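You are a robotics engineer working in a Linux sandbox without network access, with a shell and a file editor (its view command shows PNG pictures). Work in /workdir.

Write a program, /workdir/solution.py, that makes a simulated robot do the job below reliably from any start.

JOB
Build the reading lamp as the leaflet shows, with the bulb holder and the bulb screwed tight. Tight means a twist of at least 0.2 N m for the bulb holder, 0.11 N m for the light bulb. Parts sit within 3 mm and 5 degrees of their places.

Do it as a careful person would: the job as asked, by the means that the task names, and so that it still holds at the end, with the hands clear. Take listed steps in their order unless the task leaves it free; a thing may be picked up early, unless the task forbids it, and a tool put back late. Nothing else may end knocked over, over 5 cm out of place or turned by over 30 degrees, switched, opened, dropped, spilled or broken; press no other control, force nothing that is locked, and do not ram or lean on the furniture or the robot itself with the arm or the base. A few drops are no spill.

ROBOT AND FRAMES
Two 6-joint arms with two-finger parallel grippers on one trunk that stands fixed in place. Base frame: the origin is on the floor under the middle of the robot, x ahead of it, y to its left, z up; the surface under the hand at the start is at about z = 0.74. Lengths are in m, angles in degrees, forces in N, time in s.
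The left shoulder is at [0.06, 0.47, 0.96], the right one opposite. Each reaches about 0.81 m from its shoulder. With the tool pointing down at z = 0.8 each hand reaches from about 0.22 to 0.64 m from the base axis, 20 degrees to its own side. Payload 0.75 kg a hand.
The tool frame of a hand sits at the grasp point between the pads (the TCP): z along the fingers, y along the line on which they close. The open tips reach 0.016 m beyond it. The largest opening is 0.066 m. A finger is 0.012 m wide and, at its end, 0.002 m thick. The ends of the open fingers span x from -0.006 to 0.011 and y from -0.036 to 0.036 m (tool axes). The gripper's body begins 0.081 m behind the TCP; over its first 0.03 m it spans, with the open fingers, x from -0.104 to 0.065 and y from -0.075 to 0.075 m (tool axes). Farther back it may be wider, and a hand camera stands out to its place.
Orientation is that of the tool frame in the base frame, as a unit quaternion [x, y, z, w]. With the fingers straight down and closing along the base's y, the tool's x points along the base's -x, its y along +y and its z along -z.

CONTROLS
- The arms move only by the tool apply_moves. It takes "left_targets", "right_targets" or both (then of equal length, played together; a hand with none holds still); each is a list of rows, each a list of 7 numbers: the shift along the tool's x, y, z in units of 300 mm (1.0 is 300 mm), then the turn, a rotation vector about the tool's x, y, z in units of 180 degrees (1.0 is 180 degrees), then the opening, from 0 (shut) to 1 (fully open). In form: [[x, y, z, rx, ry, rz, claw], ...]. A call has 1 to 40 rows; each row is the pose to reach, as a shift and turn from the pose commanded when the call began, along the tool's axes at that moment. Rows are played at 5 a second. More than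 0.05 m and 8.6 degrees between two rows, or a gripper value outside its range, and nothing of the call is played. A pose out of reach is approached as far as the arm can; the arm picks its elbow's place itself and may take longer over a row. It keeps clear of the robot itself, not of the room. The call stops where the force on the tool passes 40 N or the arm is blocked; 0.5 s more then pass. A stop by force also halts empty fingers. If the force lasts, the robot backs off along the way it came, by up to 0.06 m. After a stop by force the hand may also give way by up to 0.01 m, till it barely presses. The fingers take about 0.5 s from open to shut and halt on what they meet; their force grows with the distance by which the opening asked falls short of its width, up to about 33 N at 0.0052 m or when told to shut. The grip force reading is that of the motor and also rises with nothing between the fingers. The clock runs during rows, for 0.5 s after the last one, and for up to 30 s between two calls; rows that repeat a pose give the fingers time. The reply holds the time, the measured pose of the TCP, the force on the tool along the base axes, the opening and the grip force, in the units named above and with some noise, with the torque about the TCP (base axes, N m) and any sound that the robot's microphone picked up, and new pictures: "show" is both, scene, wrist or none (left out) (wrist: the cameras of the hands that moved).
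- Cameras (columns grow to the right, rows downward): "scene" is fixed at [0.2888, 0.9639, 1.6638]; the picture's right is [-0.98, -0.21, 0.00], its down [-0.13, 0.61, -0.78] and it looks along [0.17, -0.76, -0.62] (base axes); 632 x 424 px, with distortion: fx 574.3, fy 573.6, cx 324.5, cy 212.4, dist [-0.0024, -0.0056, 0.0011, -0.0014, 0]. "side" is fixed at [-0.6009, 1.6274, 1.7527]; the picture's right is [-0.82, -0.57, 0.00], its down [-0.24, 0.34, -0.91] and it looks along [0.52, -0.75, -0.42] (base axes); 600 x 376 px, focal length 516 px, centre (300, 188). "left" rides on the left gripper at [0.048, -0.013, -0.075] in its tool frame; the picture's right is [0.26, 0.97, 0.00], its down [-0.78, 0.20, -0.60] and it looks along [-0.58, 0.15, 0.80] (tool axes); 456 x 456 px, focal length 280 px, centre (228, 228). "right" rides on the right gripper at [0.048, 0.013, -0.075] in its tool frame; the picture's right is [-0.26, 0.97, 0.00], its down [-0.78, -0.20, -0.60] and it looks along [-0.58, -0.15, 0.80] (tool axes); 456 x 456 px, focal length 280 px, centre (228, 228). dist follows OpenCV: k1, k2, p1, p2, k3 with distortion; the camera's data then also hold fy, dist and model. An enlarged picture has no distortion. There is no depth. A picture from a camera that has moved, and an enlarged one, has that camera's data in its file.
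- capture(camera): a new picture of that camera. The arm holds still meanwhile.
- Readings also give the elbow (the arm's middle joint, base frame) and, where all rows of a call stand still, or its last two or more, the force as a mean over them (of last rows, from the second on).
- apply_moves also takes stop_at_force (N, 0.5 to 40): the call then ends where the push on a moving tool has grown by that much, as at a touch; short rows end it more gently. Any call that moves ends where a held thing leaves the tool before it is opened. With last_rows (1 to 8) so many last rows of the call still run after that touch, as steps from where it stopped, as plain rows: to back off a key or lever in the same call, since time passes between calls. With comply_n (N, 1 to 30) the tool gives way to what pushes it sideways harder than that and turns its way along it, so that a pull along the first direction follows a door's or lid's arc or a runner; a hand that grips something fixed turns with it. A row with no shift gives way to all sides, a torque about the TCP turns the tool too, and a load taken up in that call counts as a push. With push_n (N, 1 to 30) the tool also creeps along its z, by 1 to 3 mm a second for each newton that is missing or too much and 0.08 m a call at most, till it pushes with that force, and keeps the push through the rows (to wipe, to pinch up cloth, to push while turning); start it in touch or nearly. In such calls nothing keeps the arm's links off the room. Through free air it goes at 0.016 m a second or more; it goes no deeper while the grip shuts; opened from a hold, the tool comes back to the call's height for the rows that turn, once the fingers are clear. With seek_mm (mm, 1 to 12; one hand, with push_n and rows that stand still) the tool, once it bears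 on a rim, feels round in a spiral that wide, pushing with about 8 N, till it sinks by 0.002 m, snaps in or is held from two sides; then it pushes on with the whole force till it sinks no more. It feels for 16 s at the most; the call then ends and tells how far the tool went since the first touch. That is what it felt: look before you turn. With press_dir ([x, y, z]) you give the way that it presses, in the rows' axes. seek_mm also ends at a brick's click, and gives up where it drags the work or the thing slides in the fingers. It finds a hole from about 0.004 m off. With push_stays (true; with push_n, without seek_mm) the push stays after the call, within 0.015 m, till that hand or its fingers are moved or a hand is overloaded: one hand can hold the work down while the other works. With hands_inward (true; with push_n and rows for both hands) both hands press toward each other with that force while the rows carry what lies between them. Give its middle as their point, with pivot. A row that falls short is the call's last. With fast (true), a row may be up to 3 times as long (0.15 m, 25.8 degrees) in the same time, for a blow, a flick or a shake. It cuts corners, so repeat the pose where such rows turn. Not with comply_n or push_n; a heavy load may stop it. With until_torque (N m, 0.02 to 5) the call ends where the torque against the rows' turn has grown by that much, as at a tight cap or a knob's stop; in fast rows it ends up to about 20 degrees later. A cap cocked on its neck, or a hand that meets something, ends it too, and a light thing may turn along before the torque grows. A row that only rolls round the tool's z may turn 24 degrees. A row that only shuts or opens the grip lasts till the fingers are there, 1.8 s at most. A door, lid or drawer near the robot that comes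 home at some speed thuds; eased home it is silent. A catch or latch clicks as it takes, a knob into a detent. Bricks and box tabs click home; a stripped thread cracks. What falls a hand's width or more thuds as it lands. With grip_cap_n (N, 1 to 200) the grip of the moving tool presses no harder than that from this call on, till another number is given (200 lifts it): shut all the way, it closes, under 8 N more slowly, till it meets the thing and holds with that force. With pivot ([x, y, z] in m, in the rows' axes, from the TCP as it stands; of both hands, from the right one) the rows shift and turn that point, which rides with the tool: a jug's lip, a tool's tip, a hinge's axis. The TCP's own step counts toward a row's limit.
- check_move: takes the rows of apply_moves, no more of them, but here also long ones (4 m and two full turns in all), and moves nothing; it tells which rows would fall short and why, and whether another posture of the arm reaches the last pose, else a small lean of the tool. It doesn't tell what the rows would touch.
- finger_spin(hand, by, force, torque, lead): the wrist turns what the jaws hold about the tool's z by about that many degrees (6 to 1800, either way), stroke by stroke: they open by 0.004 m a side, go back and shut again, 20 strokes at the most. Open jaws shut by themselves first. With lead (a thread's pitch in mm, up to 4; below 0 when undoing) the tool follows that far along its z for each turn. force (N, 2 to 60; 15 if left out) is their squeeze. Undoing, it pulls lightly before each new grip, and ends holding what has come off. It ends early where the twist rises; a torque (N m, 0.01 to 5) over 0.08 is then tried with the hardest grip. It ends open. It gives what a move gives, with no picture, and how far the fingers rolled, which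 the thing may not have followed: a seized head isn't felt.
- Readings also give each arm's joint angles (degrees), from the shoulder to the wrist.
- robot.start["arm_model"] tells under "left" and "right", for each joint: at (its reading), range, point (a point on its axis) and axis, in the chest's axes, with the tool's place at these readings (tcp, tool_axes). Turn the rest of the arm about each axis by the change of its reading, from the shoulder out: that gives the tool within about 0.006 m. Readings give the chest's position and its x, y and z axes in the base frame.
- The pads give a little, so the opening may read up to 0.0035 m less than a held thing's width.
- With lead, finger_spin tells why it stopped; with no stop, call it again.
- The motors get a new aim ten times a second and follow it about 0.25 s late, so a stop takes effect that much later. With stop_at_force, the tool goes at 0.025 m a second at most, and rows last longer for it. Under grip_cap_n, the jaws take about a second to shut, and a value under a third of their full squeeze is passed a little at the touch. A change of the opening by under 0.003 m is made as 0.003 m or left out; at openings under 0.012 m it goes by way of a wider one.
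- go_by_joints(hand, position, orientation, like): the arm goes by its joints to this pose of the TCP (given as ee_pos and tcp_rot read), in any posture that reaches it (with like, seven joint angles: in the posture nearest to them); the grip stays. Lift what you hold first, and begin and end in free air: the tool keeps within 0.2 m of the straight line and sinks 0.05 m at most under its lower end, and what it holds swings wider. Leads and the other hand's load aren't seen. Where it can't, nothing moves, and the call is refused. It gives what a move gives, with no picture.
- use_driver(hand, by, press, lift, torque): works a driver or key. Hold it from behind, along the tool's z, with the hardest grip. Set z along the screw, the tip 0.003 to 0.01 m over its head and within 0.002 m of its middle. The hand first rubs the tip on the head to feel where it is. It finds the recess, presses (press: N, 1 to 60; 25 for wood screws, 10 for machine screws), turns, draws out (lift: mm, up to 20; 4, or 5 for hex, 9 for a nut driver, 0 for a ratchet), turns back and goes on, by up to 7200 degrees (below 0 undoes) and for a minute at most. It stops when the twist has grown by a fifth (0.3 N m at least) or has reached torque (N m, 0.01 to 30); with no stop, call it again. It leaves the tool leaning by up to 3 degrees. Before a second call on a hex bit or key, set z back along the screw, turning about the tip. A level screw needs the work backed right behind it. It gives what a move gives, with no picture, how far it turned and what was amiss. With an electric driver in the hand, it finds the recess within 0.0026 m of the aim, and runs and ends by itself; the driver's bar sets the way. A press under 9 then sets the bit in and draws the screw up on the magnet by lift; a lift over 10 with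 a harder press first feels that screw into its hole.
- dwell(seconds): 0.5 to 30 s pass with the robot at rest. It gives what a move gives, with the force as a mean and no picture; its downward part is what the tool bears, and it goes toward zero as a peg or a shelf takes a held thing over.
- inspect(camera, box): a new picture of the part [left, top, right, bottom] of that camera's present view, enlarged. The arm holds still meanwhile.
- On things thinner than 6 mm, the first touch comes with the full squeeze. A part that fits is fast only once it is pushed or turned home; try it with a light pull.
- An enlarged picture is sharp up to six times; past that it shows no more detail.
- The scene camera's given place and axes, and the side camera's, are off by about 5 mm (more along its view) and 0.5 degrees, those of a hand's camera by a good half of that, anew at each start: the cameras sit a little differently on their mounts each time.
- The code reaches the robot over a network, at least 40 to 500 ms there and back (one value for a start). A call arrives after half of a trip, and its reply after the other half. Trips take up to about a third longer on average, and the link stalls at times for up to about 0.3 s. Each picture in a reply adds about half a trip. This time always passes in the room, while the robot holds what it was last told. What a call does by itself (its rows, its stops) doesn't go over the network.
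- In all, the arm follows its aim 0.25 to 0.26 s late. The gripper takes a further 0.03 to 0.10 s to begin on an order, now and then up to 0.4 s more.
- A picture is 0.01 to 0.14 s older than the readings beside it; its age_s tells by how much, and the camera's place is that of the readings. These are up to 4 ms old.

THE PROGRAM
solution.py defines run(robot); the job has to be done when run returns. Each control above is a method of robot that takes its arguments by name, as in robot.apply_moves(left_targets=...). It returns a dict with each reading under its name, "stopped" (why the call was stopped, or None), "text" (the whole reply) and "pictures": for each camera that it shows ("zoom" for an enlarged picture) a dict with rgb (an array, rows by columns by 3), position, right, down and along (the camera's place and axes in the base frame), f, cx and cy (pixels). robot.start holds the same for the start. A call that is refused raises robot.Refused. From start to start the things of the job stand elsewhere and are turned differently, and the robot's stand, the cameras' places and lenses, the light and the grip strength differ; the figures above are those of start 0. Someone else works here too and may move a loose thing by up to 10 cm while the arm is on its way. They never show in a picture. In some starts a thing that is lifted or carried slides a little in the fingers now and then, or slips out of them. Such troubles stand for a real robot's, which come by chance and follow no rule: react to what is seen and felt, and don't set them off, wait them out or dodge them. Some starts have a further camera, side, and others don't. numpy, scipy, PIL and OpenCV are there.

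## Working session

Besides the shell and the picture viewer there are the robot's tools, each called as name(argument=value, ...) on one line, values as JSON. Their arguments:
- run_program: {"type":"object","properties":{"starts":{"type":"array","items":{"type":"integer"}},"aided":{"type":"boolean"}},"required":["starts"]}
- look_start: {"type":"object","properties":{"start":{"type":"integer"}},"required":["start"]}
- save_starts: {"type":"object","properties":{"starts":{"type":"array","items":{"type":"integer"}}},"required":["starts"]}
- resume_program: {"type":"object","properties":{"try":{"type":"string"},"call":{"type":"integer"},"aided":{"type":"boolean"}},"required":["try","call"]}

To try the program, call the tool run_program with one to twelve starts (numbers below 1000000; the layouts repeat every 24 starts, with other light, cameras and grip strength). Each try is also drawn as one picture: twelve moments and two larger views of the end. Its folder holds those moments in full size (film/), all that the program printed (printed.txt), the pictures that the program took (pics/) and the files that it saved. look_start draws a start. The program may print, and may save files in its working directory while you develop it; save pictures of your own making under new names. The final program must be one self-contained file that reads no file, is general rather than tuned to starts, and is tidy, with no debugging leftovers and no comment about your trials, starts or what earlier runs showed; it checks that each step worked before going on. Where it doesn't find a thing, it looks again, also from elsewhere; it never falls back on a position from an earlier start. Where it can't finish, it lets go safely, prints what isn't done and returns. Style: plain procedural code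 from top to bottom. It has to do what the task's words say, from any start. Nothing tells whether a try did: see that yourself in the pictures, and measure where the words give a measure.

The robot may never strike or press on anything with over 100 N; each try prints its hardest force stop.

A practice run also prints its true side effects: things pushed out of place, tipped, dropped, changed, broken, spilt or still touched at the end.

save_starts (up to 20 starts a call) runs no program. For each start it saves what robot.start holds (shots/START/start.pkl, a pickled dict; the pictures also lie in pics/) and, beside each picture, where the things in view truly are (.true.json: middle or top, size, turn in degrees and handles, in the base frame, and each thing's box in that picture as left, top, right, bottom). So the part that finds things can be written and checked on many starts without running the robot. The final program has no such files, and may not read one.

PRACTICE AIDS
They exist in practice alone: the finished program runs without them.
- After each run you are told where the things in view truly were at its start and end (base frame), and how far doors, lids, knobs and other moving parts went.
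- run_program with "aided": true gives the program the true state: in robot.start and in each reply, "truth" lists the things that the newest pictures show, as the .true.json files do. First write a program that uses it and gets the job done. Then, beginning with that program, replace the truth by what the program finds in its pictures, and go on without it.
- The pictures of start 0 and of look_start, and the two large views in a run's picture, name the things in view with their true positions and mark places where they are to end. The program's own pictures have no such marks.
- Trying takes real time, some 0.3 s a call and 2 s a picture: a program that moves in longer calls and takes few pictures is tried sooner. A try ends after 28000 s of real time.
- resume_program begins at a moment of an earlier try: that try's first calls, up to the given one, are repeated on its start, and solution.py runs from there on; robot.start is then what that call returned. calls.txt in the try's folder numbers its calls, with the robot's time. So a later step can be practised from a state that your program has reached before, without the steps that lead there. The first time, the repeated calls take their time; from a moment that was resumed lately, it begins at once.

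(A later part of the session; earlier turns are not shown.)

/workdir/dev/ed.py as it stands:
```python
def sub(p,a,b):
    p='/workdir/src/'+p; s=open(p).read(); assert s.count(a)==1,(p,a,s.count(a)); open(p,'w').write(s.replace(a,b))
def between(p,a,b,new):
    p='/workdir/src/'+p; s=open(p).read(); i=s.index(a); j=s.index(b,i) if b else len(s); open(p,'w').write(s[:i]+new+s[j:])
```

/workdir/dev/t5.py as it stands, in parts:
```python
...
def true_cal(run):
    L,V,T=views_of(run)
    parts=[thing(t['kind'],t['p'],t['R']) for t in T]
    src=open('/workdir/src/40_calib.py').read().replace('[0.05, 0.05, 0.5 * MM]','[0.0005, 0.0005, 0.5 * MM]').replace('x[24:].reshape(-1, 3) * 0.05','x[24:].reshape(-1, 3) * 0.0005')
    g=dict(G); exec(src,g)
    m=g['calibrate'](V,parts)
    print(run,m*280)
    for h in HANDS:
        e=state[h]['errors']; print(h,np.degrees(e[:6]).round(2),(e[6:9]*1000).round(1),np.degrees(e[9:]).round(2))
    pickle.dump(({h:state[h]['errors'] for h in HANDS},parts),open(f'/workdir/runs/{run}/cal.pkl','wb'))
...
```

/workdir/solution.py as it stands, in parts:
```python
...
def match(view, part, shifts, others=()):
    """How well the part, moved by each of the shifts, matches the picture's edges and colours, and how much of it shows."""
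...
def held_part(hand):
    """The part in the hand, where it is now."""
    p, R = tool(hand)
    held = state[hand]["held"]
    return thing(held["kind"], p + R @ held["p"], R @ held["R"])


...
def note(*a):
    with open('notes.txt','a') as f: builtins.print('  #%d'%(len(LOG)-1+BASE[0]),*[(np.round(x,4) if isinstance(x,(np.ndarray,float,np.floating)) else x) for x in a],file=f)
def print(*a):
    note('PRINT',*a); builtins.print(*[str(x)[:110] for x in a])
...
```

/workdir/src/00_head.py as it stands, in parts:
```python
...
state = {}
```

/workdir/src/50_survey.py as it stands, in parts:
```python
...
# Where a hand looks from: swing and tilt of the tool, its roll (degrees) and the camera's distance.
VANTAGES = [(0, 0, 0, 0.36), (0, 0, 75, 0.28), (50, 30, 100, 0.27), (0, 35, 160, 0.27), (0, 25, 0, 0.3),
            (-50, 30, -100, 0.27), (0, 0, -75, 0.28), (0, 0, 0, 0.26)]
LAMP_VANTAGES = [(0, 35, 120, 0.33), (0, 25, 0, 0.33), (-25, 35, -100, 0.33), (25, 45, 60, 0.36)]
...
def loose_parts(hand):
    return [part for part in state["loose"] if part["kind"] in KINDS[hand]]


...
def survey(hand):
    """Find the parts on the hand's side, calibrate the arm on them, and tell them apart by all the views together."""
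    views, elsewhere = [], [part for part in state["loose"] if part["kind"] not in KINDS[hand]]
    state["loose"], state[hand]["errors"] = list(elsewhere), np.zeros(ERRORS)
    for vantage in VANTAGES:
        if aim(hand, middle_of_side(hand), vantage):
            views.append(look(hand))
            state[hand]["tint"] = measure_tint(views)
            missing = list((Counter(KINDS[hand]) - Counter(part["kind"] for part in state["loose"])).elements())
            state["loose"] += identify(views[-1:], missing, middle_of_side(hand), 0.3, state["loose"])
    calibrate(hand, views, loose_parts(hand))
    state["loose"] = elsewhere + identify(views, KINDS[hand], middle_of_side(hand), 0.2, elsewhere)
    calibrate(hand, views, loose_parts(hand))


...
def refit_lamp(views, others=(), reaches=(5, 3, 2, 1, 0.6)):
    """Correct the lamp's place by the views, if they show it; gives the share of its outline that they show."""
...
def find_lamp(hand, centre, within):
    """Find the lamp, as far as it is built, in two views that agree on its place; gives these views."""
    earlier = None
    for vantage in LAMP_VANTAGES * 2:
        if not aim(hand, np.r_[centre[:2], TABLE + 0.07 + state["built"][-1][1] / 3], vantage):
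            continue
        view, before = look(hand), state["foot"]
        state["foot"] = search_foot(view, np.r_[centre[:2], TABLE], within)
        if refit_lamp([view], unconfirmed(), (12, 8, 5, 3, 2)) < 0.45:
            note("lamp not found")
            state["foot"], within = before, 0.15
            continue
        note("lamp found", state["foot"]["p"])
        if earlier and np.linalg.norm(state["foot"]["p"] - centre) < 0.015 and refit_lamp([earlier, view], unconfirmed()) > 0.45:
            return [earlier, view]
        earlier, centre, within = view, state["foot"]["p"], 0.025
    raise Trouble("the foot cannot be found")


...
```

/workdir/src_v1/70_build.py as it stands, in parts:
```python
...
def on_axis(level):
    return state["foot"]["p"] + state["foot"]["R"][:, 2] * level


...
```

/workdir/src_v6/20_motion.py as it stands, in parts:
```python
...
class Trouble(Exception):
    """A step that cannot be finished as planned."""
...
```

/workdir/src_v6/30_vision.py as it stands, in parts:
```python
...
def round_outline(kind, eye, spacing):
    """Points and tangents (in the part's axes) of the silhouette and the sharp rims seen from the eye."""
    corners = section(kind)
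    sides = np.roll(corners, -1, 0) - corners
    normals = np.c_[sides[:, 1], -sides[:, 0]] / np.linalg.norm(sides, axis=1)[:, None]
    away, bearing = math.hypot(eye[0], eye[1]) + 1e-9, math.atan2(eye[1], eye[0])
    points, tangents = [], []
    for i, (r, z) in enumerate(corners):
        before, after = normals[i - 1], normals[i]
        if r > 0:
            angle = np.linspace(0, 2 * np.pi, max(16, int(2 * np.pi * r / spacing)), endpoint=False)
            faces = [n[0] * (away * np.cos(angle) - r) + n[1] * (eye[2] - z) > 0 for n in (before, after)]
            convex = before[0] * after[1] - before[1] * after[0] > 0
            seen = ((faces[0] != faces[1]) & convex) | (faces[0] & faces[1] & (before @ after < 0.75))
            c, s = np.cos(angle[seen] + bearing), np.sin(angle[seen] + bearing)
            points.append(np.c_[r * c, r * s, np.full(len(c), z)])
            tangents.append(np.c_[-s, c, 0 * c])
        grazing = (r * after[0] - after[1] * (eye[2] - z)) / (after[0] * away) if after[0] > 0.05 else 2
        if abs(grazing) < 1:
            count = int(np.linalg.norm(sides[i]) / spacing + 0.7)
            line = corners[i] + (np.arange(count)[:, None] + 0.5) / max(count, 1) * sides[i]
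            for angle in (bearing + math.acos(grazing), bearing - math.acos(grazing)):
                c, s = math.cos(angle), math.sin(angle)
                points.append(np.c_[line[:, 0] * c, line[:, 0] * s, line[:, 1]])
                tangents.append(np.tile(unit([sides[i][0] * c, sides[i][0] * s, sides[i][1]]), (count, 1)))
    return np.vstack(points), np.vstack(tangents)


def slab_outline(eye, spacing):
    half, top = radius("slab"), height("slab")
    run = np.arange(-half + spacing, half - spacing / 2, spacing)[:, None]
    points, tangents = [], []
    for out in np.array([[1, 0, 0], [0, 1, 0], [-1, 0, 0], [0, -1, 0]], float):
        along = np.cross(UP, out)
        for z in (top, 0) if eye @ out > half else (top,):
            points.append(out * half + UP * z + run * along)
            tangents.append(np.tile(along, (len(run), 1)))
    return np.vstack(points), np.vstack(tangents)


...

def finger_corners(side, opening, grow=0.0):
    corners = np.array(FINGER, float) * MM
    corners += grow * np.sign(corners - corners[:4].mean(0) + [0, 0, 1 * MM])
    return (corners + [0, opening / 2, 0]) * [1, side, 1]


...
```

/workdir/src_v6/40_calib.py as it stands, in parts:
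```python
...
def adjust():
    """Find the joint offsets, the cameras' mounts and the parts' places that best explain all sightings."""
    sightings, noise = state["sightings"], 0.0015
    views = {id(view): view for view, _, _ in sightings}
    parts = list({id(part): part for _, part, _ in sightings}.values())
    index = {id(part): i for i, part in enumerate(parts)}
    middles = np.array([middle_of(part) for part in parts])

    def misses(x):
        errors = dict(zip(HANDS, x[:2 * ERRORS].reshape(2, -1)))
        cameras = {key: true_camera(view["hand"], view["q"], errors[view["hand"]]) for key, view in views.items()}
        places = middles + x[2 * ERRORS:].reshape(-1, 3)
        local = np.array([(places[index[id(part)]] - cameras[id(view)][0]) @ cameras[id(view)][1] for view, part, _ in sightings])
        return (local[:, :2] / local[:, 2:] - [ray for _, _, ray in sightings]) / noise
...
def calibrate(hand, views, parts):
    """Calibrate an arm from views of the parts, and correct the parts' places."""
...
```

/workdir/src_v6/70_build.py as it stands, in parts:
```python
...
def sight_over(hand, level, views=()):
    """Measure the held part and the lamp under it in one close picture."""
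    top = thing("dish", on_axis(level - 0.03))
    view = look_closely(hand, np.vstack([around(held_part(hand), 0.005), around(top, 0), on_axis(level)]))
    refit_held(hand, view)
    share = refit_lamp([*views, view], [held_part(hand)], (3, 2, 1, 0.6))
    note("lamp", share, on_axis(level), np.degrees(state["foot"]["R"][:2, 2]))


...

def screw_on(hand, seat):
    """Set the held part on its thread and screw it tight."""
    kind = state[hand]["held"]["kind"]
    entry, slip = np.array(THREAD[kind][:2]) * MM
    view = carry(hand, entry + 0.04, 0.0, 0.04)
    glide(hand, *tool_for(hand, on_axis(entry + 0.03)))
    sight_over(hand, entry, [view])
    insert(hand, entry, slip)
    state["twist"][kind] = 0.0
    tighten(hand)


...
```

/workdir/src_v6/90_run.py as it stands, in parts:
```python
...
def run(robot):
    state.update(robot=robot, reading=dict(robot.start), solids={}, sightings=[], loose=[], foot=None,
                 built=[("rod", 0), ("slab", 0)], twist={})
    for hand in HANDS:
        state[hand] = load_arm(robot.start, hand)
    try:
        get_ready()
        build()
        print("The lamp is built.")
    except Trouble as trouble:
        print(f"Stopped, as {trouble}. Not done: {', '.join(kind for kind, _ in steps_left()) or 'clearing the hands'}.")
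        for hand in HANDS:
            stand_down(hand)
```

```bash
cd /workdir/dev && python3 - <<'E'
from ed import *
sub('50_survey.py','''(0, 0, 75, 0.28), (50''','''(0, 8, 75, 0.28), (50''')
sub('50_survey.py','''(-50, 30, -100, 0.27), (0, 0, -75, 0.28)''','''(-35, 25, -90, 0.27), (0, 8, -75, 0.28)''')
sub('70_build.py','''    share = refit_lamp([*views, view], [held_part(hand)], (3, 2, 1, 0.6))
    note("lamp", share, on_axis(level)''','''    refit_lamp([*views, view], [held_part(hand)], (3, 2, 1, 0.6))
    note("lamp", on_axis(level)''')
E
cat > final.py <<'E'
# builds the final solution.py: src without the note(...) lines, and checks for leftovers
import ast,glob,re,sys,builtins
s=''.join(open(f).read() for f in sorted(glob.glob('/workdir/src/[0-9]*.py')))
s=''.join(l for l in s.splitlines(True) if not re.match(r'\s*note\(',l))
t=ast.parse(s)
assert 'note(' not in s
top={n.name for n in t.body if isinstance(n,ast.FunctionDef)}|{x.id for n in t.body if isinstance(n,ast.Assign) for g in n.targets for x in ast.walk(g) if isinstance(x,ast.Name)}
top|={a.asname or a.name for n in t.body if isinstance(n,(ast.Import,ast.ImportFrom)) for a in n.names}
loads={x.id for x in ast.walk(t) if isinstance(x,ast.Name) and isinstance(x.ctx,ast.Load)}
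print('unused top:',top-loads-{'run'})
for f in ast.walk(t):
    if isinstance(f,ast.FunctionDef):
        st={x.id for x in ast.walk(f) if isinstance(x,ast.Name) and isinstance(x.ctx,ast.Store)}|{a.arg for g in ast.walk(f) if isinstance(g,ast.arguments) for a in g.args+([g.vararg] if g.vararg else [])+([g.kwarg] if g.kwarg else [])}
        ld={x.id for x in ast.walk(f) if isinstance(x,ast.Name) and isinstance(x.ctx,ast.Load)}
        if st-ld-{'_'}: print('unused in',f.name,st-ld-{'_'})
        if f in t.body:
            inner={g.name for g in ast.walk(f) if isinstance(g,ast.FunctionDef)}|{h.name for h in ast.walk(f) if isinstance(h,ast.ExceptHandler)}
            und=ld-st-top-inner-set(dir(builtins))-{'Trouble'}
            if und: print('UNDEFINED in',f.name,und)
            if st&top: print('shadows in',f.name,st&top)
print('lines',s.count('\n'),'longest',max(map(len,s.splitlines())))
open(sys.argv[1] if len(sys.argv)>1 else '/workdir/solution.py','w').write(s)
E
python3 final.py /tmp/fin.py
```

```text
unused top: set()
shadows in round_outline {'bearing'}
shadows in slab_outline {'run'}
shadows in finger_corners {'opening'}
unused in screw_on {'seat'}
lines 1685 longest 141
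```

```bash
cd /workdir/dev && python3 - <<'E'
from ed import *
sub('30_vision.py','away, bearing = math.hypot','away, toward = math.hypot')
sub('30_vision.py','np.cos(angle[seen] + bearing), np.sin(angle[seen] + bearing)','np.cos(angle[seen] + toward), np.sin(angle[seen] + toward)')
sub('30_vision.py','(bearing + math.acos(grazing), bearing - math.acos(grazing))','(toward + math.acos(grazing), toward - math.acos(grazing))')
sub('30_vision.py','    run = np.arange(-half','    steps = np.arange(-half')
sub('30_vision.py','UP * z + run * along','UP * z + steps * along')
sub('30_vision.py','(len(run), 1)','(len(steps), 1)')
sub('30_vision.py','def finger_corners(side, opening, grow=0.0)','def finger_corners(side, width, grow=0.0)')
sub('30_vision.py','[0, opening / 2, 0]','[0, width / 2, 0]')
sub('70_build.py','def screw_on(hand, seat):','def screw_on(hand, _seat):')
E
python3 final.py && cd .. && cp -r src src_v7 && cp solution.py final_v7.py
```

```text
unused top: set()
unused in screw_on {'_seat'}
lines 1685 longest 141
```

run_program(starts=[200,201,202,203,204,205])

```text
start 200: the program ran to its end; ended at 1392 s after 754 calls; force stops 0; side effects: none; picture: runs/045_start200/film.png
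truly, at the start (base frame, m): lamp foot middle [0.551, -0.093, 0.823], turned -83.0 degrees; brass collar middle [0.559, 0.18, 0.752], turned 5.0 degrees; cherry ball middle [0.65, 0.278, 0.764], turned 5.0 degrees; brass ring middle [0.46, 0.17, 0.751], turned 5.0 degrees; marble drum middle [0.659, 0.189, 0.758], turned 5.0 degrees; brass ring middle [0.551, 0.269, 0.751], turned 5.0 degrees; cherry cone middle [0.451, 0.26, 0.76], turned 5.0 degrees; brass dish middle [0.451, -0.337, 0.753], turned 4.0 degrees; opal sleeve middle [0.531, -0.331, 0.794], turned 4.0 degrees; lamp shade middle [0.647, -0.374, 0.775], turned 4.0 degrees; bulb holder middle [0.532, -0.431, 0.763], turned 4.0 degrees; light bulb middle [0.467, -0.436, 0.779], turned 4.0 degrees; divider middle [0.385, 0.687, 0.784], turned -90.0 degrees; divider middle [0.385, 0.639, 0.784], turned -90.0 degrees; divider middle [0.385, 0.591, 0.784], turned -90.0 degrees; brass finial middle [0.275, 0.63, 0.754], turned 0.0 degrees
truly, at the end (base frame, m): lamp foot middle [0.31, -0.092, 0.823], turned -53.0 degrees; brass collar middle [0.31, -0.091, 0.776], turned -31.0 degrees; cherry ball middle [0.31, -0.091, 0.8], turned -44.0 degrees; brass ring middle [0.31, -0.092, 0.823], turned -25.0 degrees; marble drum middle [0.31, -0.091, 0.84], turned -35.0 degrees; brass ring middle [0.31, -0.091, 0.858], turned -42.0 degrees; cherry cone middle [0.31, -0.091, 0.877], turned -36.0 degrees; brass dish middle [0.31, -0.092, 0.898], turned 55.0 degrees; opal sleeve middle [0.31, -0.092, 0.943], turned 45.0 degrees; lamp shade middle [0.31, -0.093, 0.991], turned 47.0 degrees; bulb holder middle [0.31, -0.092, 0.912], turned 34.0 degrees; light bulb middle [0.31, -0.092, 0.945], turned 54.0 degrees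; divider middle [0.385, 0.543, 0.784], turned -90.0 degrees; brass finial middle [0.275, 0.53, 0.754], turned 0.0 degrees; divider middle [0.385, 0.591, 0.784], turned -90.0 degrees; brass finial middle [0.275, 0.58, 0.754], turned 0.0 degrees
The lamp is built.

start 201: the program ran to its end; ended at 1323 s after 785 calls; force stops 0; side effects: none; picture: runs/045_start201/film.png
truly, at the start (base frame, m): lamp foot middle [0.548, -0.036, 0.823], turned -94.0 degrees; brass collar middle [0.58, 0.171, 0.752], turned -3.0 degrees; cherry ball middle [0.685, 0.256, 0.764], turned -3.0 degrees; brass ring middle [0.48, 0.176, 0.751], turned -3.0 degrees; marble drum middle [0.68, 0.167, 0.758], turned -3.0 degrees; brass ring middle [0.585, 0.261, 0.751], turned -3.0 degrees; cherry cone middle [0.485, 0.266, 0.76], turned -3.0 degrees; brass dish middle [0.455, -0.3, 0.753], turned 0.0 degrees; opal sleeve middle [0.535, -0.3, 0.794], turned 0.0 degrees; lamp shade middle [0.648, -0.35, 0.775], turned 0.0 degrees; bulb holder middle [0.53, -0.4, 0.763], turned 0.0 degrees; light bulb middle [0.465, -0.4, 0.779], turned 0.0 degrees; grey bead tray middle [0.583, 0.216, 0.747], turned -93.0 degrees; grey shade tray middle [0.57, -0.35, 0.752], turned -90.0 degrees
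truly, at the end (base frame, m): lamp foot middle [0.285, -0.087, 0.823], turned -80.0 degrees; brass collar middle [0.285, -0.086, 0.776], turned -43.0 degrees; cherry ball middle [0.285, -0.086, 0.8], turned -55.0 degrees; brass ring middle [0.286, -0.086, 0.858], turned -33.0 degrees; marble drum middle [0.286, -0.086, 0.84], turned -55.0 degrees; brass ring middle [0.285, -0.086, 0.823], turned -54.0 degrees; cherry cone middle [0.286, -0.086, 0.877], turned -54.0 degrees; brass dish middle [0.285, -0.086, 0.898], turned 27.0 degrees; opal sleeve middle [0.286, -0.086, 0.943], turned 39.0 degrees; lamp shade middle [0.285, -0.085, 0.991], turned 46.0 degrees; bulb holder middle [0.285, -0.087, 0.912], turned 30.0 degrees; light bulb middle [0.285, -0.087, 0.945], turned 44.0 degrees; divider middle [0.385, 0.543, 0.784], turned -90.0 degrees; brass finial middle [0.275, 0.53, 0.754], turned 0.0 degrees; divider middle [0.385, 0.591, 0.784], turned -90.0 degrees; spindle middle [0.495, 0.54, 0.796], turned 0.0 degrees
Looking again, as the right arm stopped in row 6 (right hand): the held thing left the tool; the commanded pose is now the measured one.
The lamp is built.

start 202: the program ran to its end; ended at 1202 s after 750 calls; force stops 0; side effects: none; picture: runs/045_start202/film.png
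truly, at the start (base frame, m): lamp foot middle [0.558, -0.023, 0.823], turned -117.0 degrees; brass collar middle [0.578, 0.181, 0.752], turned -6.0 degrees; cherry ball middle [0.686, 0.26, 0.764], turned -6.0 degrees; brass ring middle [0.478, 0.191, 0.751], turned -6.0 degrees; marble drum middle [0.677, 0.171, 0.758], turned -6.0 degrees; brass ring middle [0.587, 0.27, 0.751], turned -6.0 degrees; cherry cone middle [0.487, 0.28, 0.76], turned -6.0 degrees; brass dish middle [0.451, -0.344, 0.753], turned 8.0 degrees; opal sleeve middle [0.531, -0.332, 0.794], turned 8.0 degrees; lamp shade middle [0.649, -0.366, 0.775], turned 8.0 degrees; bulb holder middle [0.539, -0.432, 0.763], turned 8.0 degrees; light bulb middle [0.475, -0.441, 0.779], turned 8.0 degrees; grey bead tray middle [0.582, 0.225, 0.747], turned -96.0 degrees; spindle middle [0.495, 0.54, 0.796], turned 0.0 degrees; divider middle [0.385, 0.543, 0.784], turned -90.0 degrees; brass finial middle [0.275, 0.53, 0.754], turned 0.0 degrees
truly, at the end (base frame, m): lamp foot middle [0.31, -0.106, 0.823], turned -110.0 degrees; brass collar middle [0.31, -0.106, 0.776], turned -57.0 degrees; cherry ball middle [0.31, -0.107, 0.8], turned -62.0 degrees; brass ring middle [0.311, -0.106, 0.858], turned -57.0 degrees; marble drum middle [0.311, -0.107, 0.84], turned -59.0 degrees; brass ring middle [0.311, -0.107, 0.823], turned -62.0 degrees; cherry cone middle [0.311, -0.106, 0.877], turned -63.0 degrees; brass dish middle [0.311, -0.106, 0.898], turned 30.0 degrees; opal sleeve middle [0.31, -0.105, 0.943], turned 47.0 degrees; lamp shade middle [0.31, -0.106, 0.991], turned 51.0 degrees; bulb holder middle [0.31, -0.106, 0.912], turned 36.0 degrees; light bulb middle [0.31, -0.106, 0.945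], turned 55.0 degrees; divider middle [0.385, 0.543, 0.784], turned -90.0 degrees; brass finial middle [0.275, 0.53, 0.754], turned 0.0 degrees; divider middle [0.385, 0.591, 0.784], turned -90.0 degrees; brass finial middle [0.275, 0.58, 0.754], turned 0.0 degrees
Again, as the right arm fell short.
The lamp is built.

start 203: the program ran to its end; ended at 1409 s after 754 calls; force stops 0; side effects: none; picture: runs/045_start203/film.png
truly, at the start (base frame, m): lamp foot middle [0.56, -0.034, 0.823], turned -112.0 degrees; brass collar middle [0.556, 0.179, 0.752], turned -9.0 degrees; cherry ball middle [0.67, 0.251, 0.764], turned -9.0 degrees; brass ring middle [0.458, 0.196, 0.751], turned -9.0 degrees; marble drum middle [0.655, 0.163, 0.758], turned -9.0 degrees; brass ring middle [0.571, 0.268, 0.751], turned -9.0 degrees; cherry cone middle [0.472, 0.284, 0.76], turned -9.0 degrees; brass dish middle [0.455, -0.347, 0.753], turned 6.0 degrees; opal sleeve middle [0.535, -0.338, 0.794], turned 6.0 degrees; lamp shade middle [0.653, -0.376, 0.775], turned 6.0 degrees; bulb holder middle [0.54, -0.438, 0.763], turned 6.0 degrees; light bulb middle [0.476, -0.445, 0.779], turned 6.0 degrees; divider middle [0.385, 0.687, 0.784], turned -90.0 degrees; divider middle [0.385, 0.639, 0.784], turned -90.0 degrees; divider middle [0.385, 0.591, 0.784], turned -90.0 degrees; brass finial middle [0.275, 0.63, 0.754], turned 0.0 degrees
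truly, at the end (base frame, m): lamp foot middle [0.293, -0.089, 0.823], turned -96.0 degrees; brass collar middle [0.293, -0.089, 0.776], turned -49.0 degrees; cherry ball middle [0.293, -0.089, 0.8], turned -59.0 degrees; brass ring middle [0.292, -0.089, 0.858], turned -50.0 degrees; marble drum middle [0.292, -0.088, 0.84], turned -56.0 degrees; brass ring middle [0.293, -0.089, 0.823], turned -60.0 degrees; cherry cone middle [0.292, -0.088, 0.877], turned -62.0 degrees; brass dish middle [0.293, -0.089, 0.898], turned 36.0 degrees; opal sleeve middle [0.293, -0.089, 0.943], turned 49.0 degrees; lamp shade middle [0.293, -0.09, 0.991], turned 56.0 degrees; bulb holder middle [0.293, -0.089, 0.912], turned 38.0 degrees; light bulb middle [0.293, -0.089, 0.945], turned 55.0 degrees; divider middle [0.385, 0.543, 0.784], turned -90.0 degrees; brass finial middle [0.275, 0.53, 0.754], turned 0.0 degrees; divider middle [0.385, 0.591, 0.784], turned -90.0 degrees; spindle middle [0.495, 0.54, 0.796], turned 0.0 degrees
The lamp is built.

start 204: the program ran to its end; ended at 1355 s after 730 calls; force stops 0; side effects: none; picture: runs/045_start204/film.png
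truly, at the start (base frame, m): lamp foot middle [0.566, -0.119, 0.823], turned -95.0 degrees; brass collar middle [0.56, 0.197, 0.752], turned 5.0 degrees; cherry ball middle [0.652, 0.295, 0.764], turned 5.0 degrees; brass ring middle [0.46, 0.189, 0.751], turned 5.0 degrees; marble drum middle [0.659, 0.205, 0.758], turned 5.0 degrees; brass ring middle [0.552, 0.287, 0.751], turned 5.0 degrees; cherry cone middle [0.453, 0.278, 0.76], turned 5.0 degrees; brass dish middle [0.465, -0.303, 0.753], turned -5.0 degrees; opal sleeve middle [0.545, -0.31, 0.794], turned -5.0 degrees; lamp shade middle [0.653, -0.369, 0.775], turned -5.0 degrees; light bulb middle [0.467, -0.404, 0.779], turned -5.0 degrees; grey bead tray middle [0.556, 0.242, 0.747], turned -85.0 degrees
truly, at the end (base frame, m): lamp foot middle [0.285, -0.079, 0.823], turned -67.0 degrees; brass collar middle [0.285, -0.078, 0.776], turned -35.0 degrees; cherry ball middle [0.285, -0.078, 0.8], turned -49.0 degrees; brass ring middle [0.285, -0.078, 0.823], turned -29.0 degrees; marble drum middle [0.285, -0.078, 0.84], turned -42.0 degrees; brass ring middle [0.285, -0.078, 0.858], turned -46.0 degrees; cherry cone middle [0.285, -0.078, 0.877], turned -42.0 degrees; brass dish middle [0.285, -0.079, 0.898], turned 23.0 degrees; opal sleeve middle [0.285, -0.079, 0.943], turned 37.0 degrees; lamp shade middle [0.285, -0.078, 0.991], turned 46.0 degrees; bulb holder middle [0.285, -0.079, 0.912], turned 23.0 degrees; light bulb middle [0.285, -0.079, 0.945], turned 43.0 degrees; divider middle [0.385, 0.543, 0.784], turned -90.0 degrees; brass finial middle [0.275, 0.53, 0.754], turned 0.0 degrees; divider middle [0.385, 0.591, 0.784], turned -90.0 degrees; brass finial middle [0.275, 0.58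, 0.754], turned 0.0 degrees
The lamp is built.

start 205: the program ran to its end; ended at 1362 s after 738 calls; force stops 0; side effects: none; picture: runs/045_start205/film.png
truly, at the start (base frame, m): lamp foot middle [0.543, -0.025, 0.823], turned -114.0 degrees; brass collar middle [0.559, 0.17, 0.752], turned -6.0 degrees; cherry ball middle [0.667, 0.249, 0.764], turned -6.0 degrees; brass ring middle [0.459, 0.18, 0.751], turned -6.0 degrees; marble drum middle [0.658, 0.16, 0.758], turned -6.0 degrees; brass ring middle [0.568, 0.259, 0.751], turned -6.0 degrees; cherry cone middle [0.468, 0.269, 0.76], turned -6.0 degrees; brass dish middle [0.466, -0.35, 0.753], turned 1.0 degrees; opal sleeve middle [0.546, -0.349, 0.794], turned 1.0 degrees; lamp shade middle [0.659, -0.398, 0.775], turned 1.0 degrees; bulb holder middle [0.542, -0.449, 0.763], turned 1.0 degrees; light bulb middle [0.477, -0.45, 0.779], turned 1.0 degrees; grey bead tray middle [0.563, 0.215, 0.747], turned -96.0 degrees
truly, at the end (base frame, m): lamp foot middle [0.301, -0.097, 0.823], turned -100.0 degrees; brass collar middle [0.301, -0.096, 0.776], turned -45.0 degrees; cherry ball middle [0.301, -0.097, 0.8], turned -57.0 degrees; brass ring middle [0.3, -0.097, 0.858], turned -47.0 degrees; marble drum middle [0.3, -0.097, 0.84], turned -58.0 degrees; brass ring middle [0.301, -0.097, 0.823], turned -57.0 degrees; cherry cone middle [0.3, -0.097, 0.877], turned -60.0 degrees; brass dish middle [0.3, -0.097, 0.898], turned 28.0 degrees; opal sleeve middle [0.3, -0.097, 0.943], turned 43.0 degrees; lamp shade middle [0.301, -0.097, 0.991], turned 50.0 degrees; bulb holder middle [0.301, -0.097, 0.912], turned 20.0 degrees; light bulb middle [0.301, -0.097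, 0.945], turned 42.0 degrees; divider middle [0.385, 0.543, 0.784], turned -90.0 degrees; brass finial middle [0.275, 0.53, 0.754], turned 0.0 degrees; divider middle [0.385, 0.591, 0.784], turned -90.0 degrees; brass finial middle [0.275, 0.58, 0.754], turned 0.0 degrees
The lamp is built.
```

```bash
cd /workdir; ls runs/045_start200 runs/045_start200/film; cat runs/045_start202/printed.txt; cmp solution.py final_v7.py
```

```text
runs/045_start200:
calls.txt
film
film.png
pics
printed.txt
solution.py

runs/045_start200/film:
00_0s.png
01_43s.png
02_100s.png
03_205s.png
04_258s.png
05_358s.png
06_446s.png
07_614s.png
08_761s.png
09_1041s.png
10_1218s.png
11_1392s.png
Again, as the right arm fell short.
The lamp is built.
```

View /workdir/runs/045_start201/film.png

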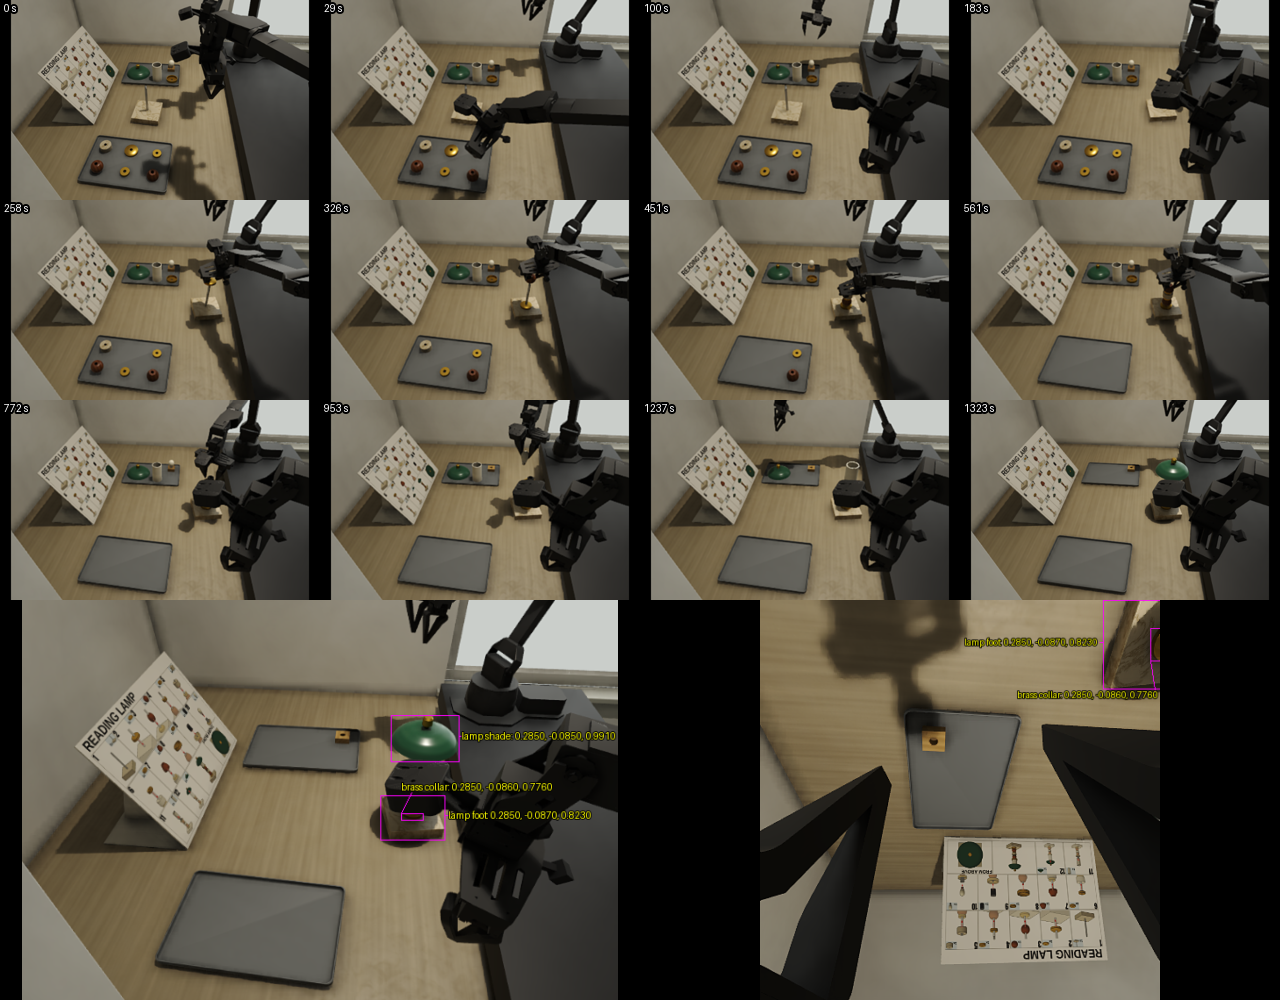

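```bash
cd /workdir && sed -n 60,125p runs/045_start202/calls.txt | cut -c1-220; grep -c . runs/045_start20*/calls.txt; grep -l "fell short" runs/04[13]*/printed.txt
```

```text
60 153.4 s go_by_joints
61 154.5 s dwell
62 154.6 s capture
63 157.2 s go_by_joints
64 158.3 s dwell
65 163.5 s apply_moves
66 163.6 s capture
67 167.3 s apply_moves
68 168.9 s apply_moves
69 170.4 s apply_moves
70 179.0 s apply_moves
71 180.6 s apply_moves
72 182.2 s apply_moves
73 186.2 s apply_moves
74 188.7 s go_by_joints
75 189.7 s dwell
76 189.8 s capture
77 205.1 s go_by_joints
78 206.2 s dwell
79 206.2 s capture
80 208.4 s go_by_joints
81 209.5 s dwell
82 212.0 s go_by_joints
83 213.1 s dwell
84 213.1 s capture
85 219.4 s go_by_joints
86 220.5 s dwell
87 220.5 s capture
88 224.0 s go_by_joints
89 225.0 s dwell
90 225.1 s capture
91 227.7 s go_by_joints
92 228.8 s dwell
93 228.8 s inspect
94 232.7 s apply_moves
95 232.7 s inspect
96 234.1 s apply_moves
97 236.2 s apply_moves
98 237.7 s apply_moves
99 239.7 s apply_moves
100 241.3 s apply_moves
101 242.8 s apply_moves
102 244.4 s apply_moves
103 246.0 s apply_moves
104 247.6 s apply_moves
105 248.9 s apply_moves
106 251.1 s apply_moves
107 251.2 s inspect
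108 254.2 s apply_moves
109 255.7 s go_by_joints
110 256.8 s dwell
111 256.9 s capture
112 259.8 s apply_moves
113 259.8 s inspect
114 262.1 s apply_moves
115 262.2 s inspect
116 263.8 s apply_moves
117 265.4 s apply_moves
118 268.4 s apply_moves
119 274.8 s apply_moves
120 276.1 s apply_moves
121 278.3 s apply_moves
122 281.5 s apply_moves
123 281.6 s capture
124 283.7 s go_by_joints
125 284.8 s dwell
runs/045_start200/calls.txt:754
runs/045_start201/calls.txt:785
runs/045_start202/calls.txt:750
runs/045_start203/calls.txt:754
runs/045_start204/calls.txt:730
runs/045_start205/calls.txt:738
runs/041_start106/printed.txt
runs/043_start118/printed.txt
```

```bash
cd /workdir/dev && python3 - <<'E'
from ed import *
sub('50_survey.py','state["foot"], within = before, 0.15','state["foot"], within = before, min(max(within + 0.04, 0.15), 0.23)')
sub('40_calib.py','''    sightings, noise = state["sightings"], 0.0015
''','''    sightings, noise = state["sightings"], 0.0015
    if len(sightings) < 6:
        raise Trouble("too few parts are seen")
''')
sub('50_survey.py','''    calibrate(hand, views, loose_parts(hand))
    state["loose"] = elsewhere''','''    if len(views) < 3:
        raise Trouble(f"the {hand} hand cannot look over its parts")
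    calibrate(hand, views, loose_parts(hand))
    state["loose"] = elsewhere''')
sub('90_run.py','''        print("The lamp is built.")
''','''        print("The lamp is built: the holder bore a twist of {holder:.2f} N m, the bulb {bulb:.2f} N m.".format(**state["twist"]))
''')
E
python3 final.py /tmp/fin.py && ./mk.sh job.py && cat t34.py t50.py
```

```text
unused top: set()
unused in screw_on {'_seat'}
lines 1689 longest 141
from ld import *
import sys,glob
for f in sorted(glob.glob(f'/workdir/runs/{sys.argv[1]}_start*')):
    L=load(f.split('/')[-1]); last={}
    for r in L:
        T={t['name']:t for t in r.get('truth',[])} if r['pictures'] else {}
        for a,b in (('bulb holder','lamp foot'),('light bulb','bulb holder')):
            if a in T and b in T and T[a]['centre'][2]>.9 and abs(T[a]['centre'][0]-T[b]['centre'][0])<.003: last[a]=((T[a]['yaw']-T[b]['yaw']+180)%360-180,T[a]['foot_top_z'][0])
    print(f[-12:],last,{k:round(float(v),2) for k,v in L[-1]['state']['twist'].items()})
from ld import *
import sys,glob
R=[]
for pat in sys.argv[1:]:
  for f in sorted(glob.glob(f'/workdir/runs/{pat}_start*')):
    L=load(f.split('/')[-1]); last={}; hist=[]
    for r in L:
        if r['pictures']:
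            T={t['name']:t for t in r.get('truth',[])}
            last.update(T)
            if 'opal sleeve' in T and 'lamp foot' in T and abs(T['opal sleeve']['foot_top_z'][0]-.895)<.002: hist.append(tuple(np.round((np.array(T['opal sleeve']['centre'])-T['lamp foot']['centre'])[:2]*1e3).astype(int).tolist()))
    if 'lamp shade' not in last or last['lamp shade']['centre'][2]<.98: continue
    F=np.array(last['lamp foot']['centre'][:2]); a=F-[.06,-.47]; a/=np.linalg.norm(a); B=np.array([a,[-a[1],a[0]]])
    o=[B@(np.array(last[k]['centre'][:2])-F)*1e3 for k in ('brass dish','opal sleeve','lamp shade')]
    R.append(np.concatenate(o)); print(f[-12:],np.round(R[-1],1),round(np.linalg.norm(o[2]),1),hist[:1],hist[-1:])
R=np.array(R); print(R.mean(0).round(2),R.std(0).round(2))
```

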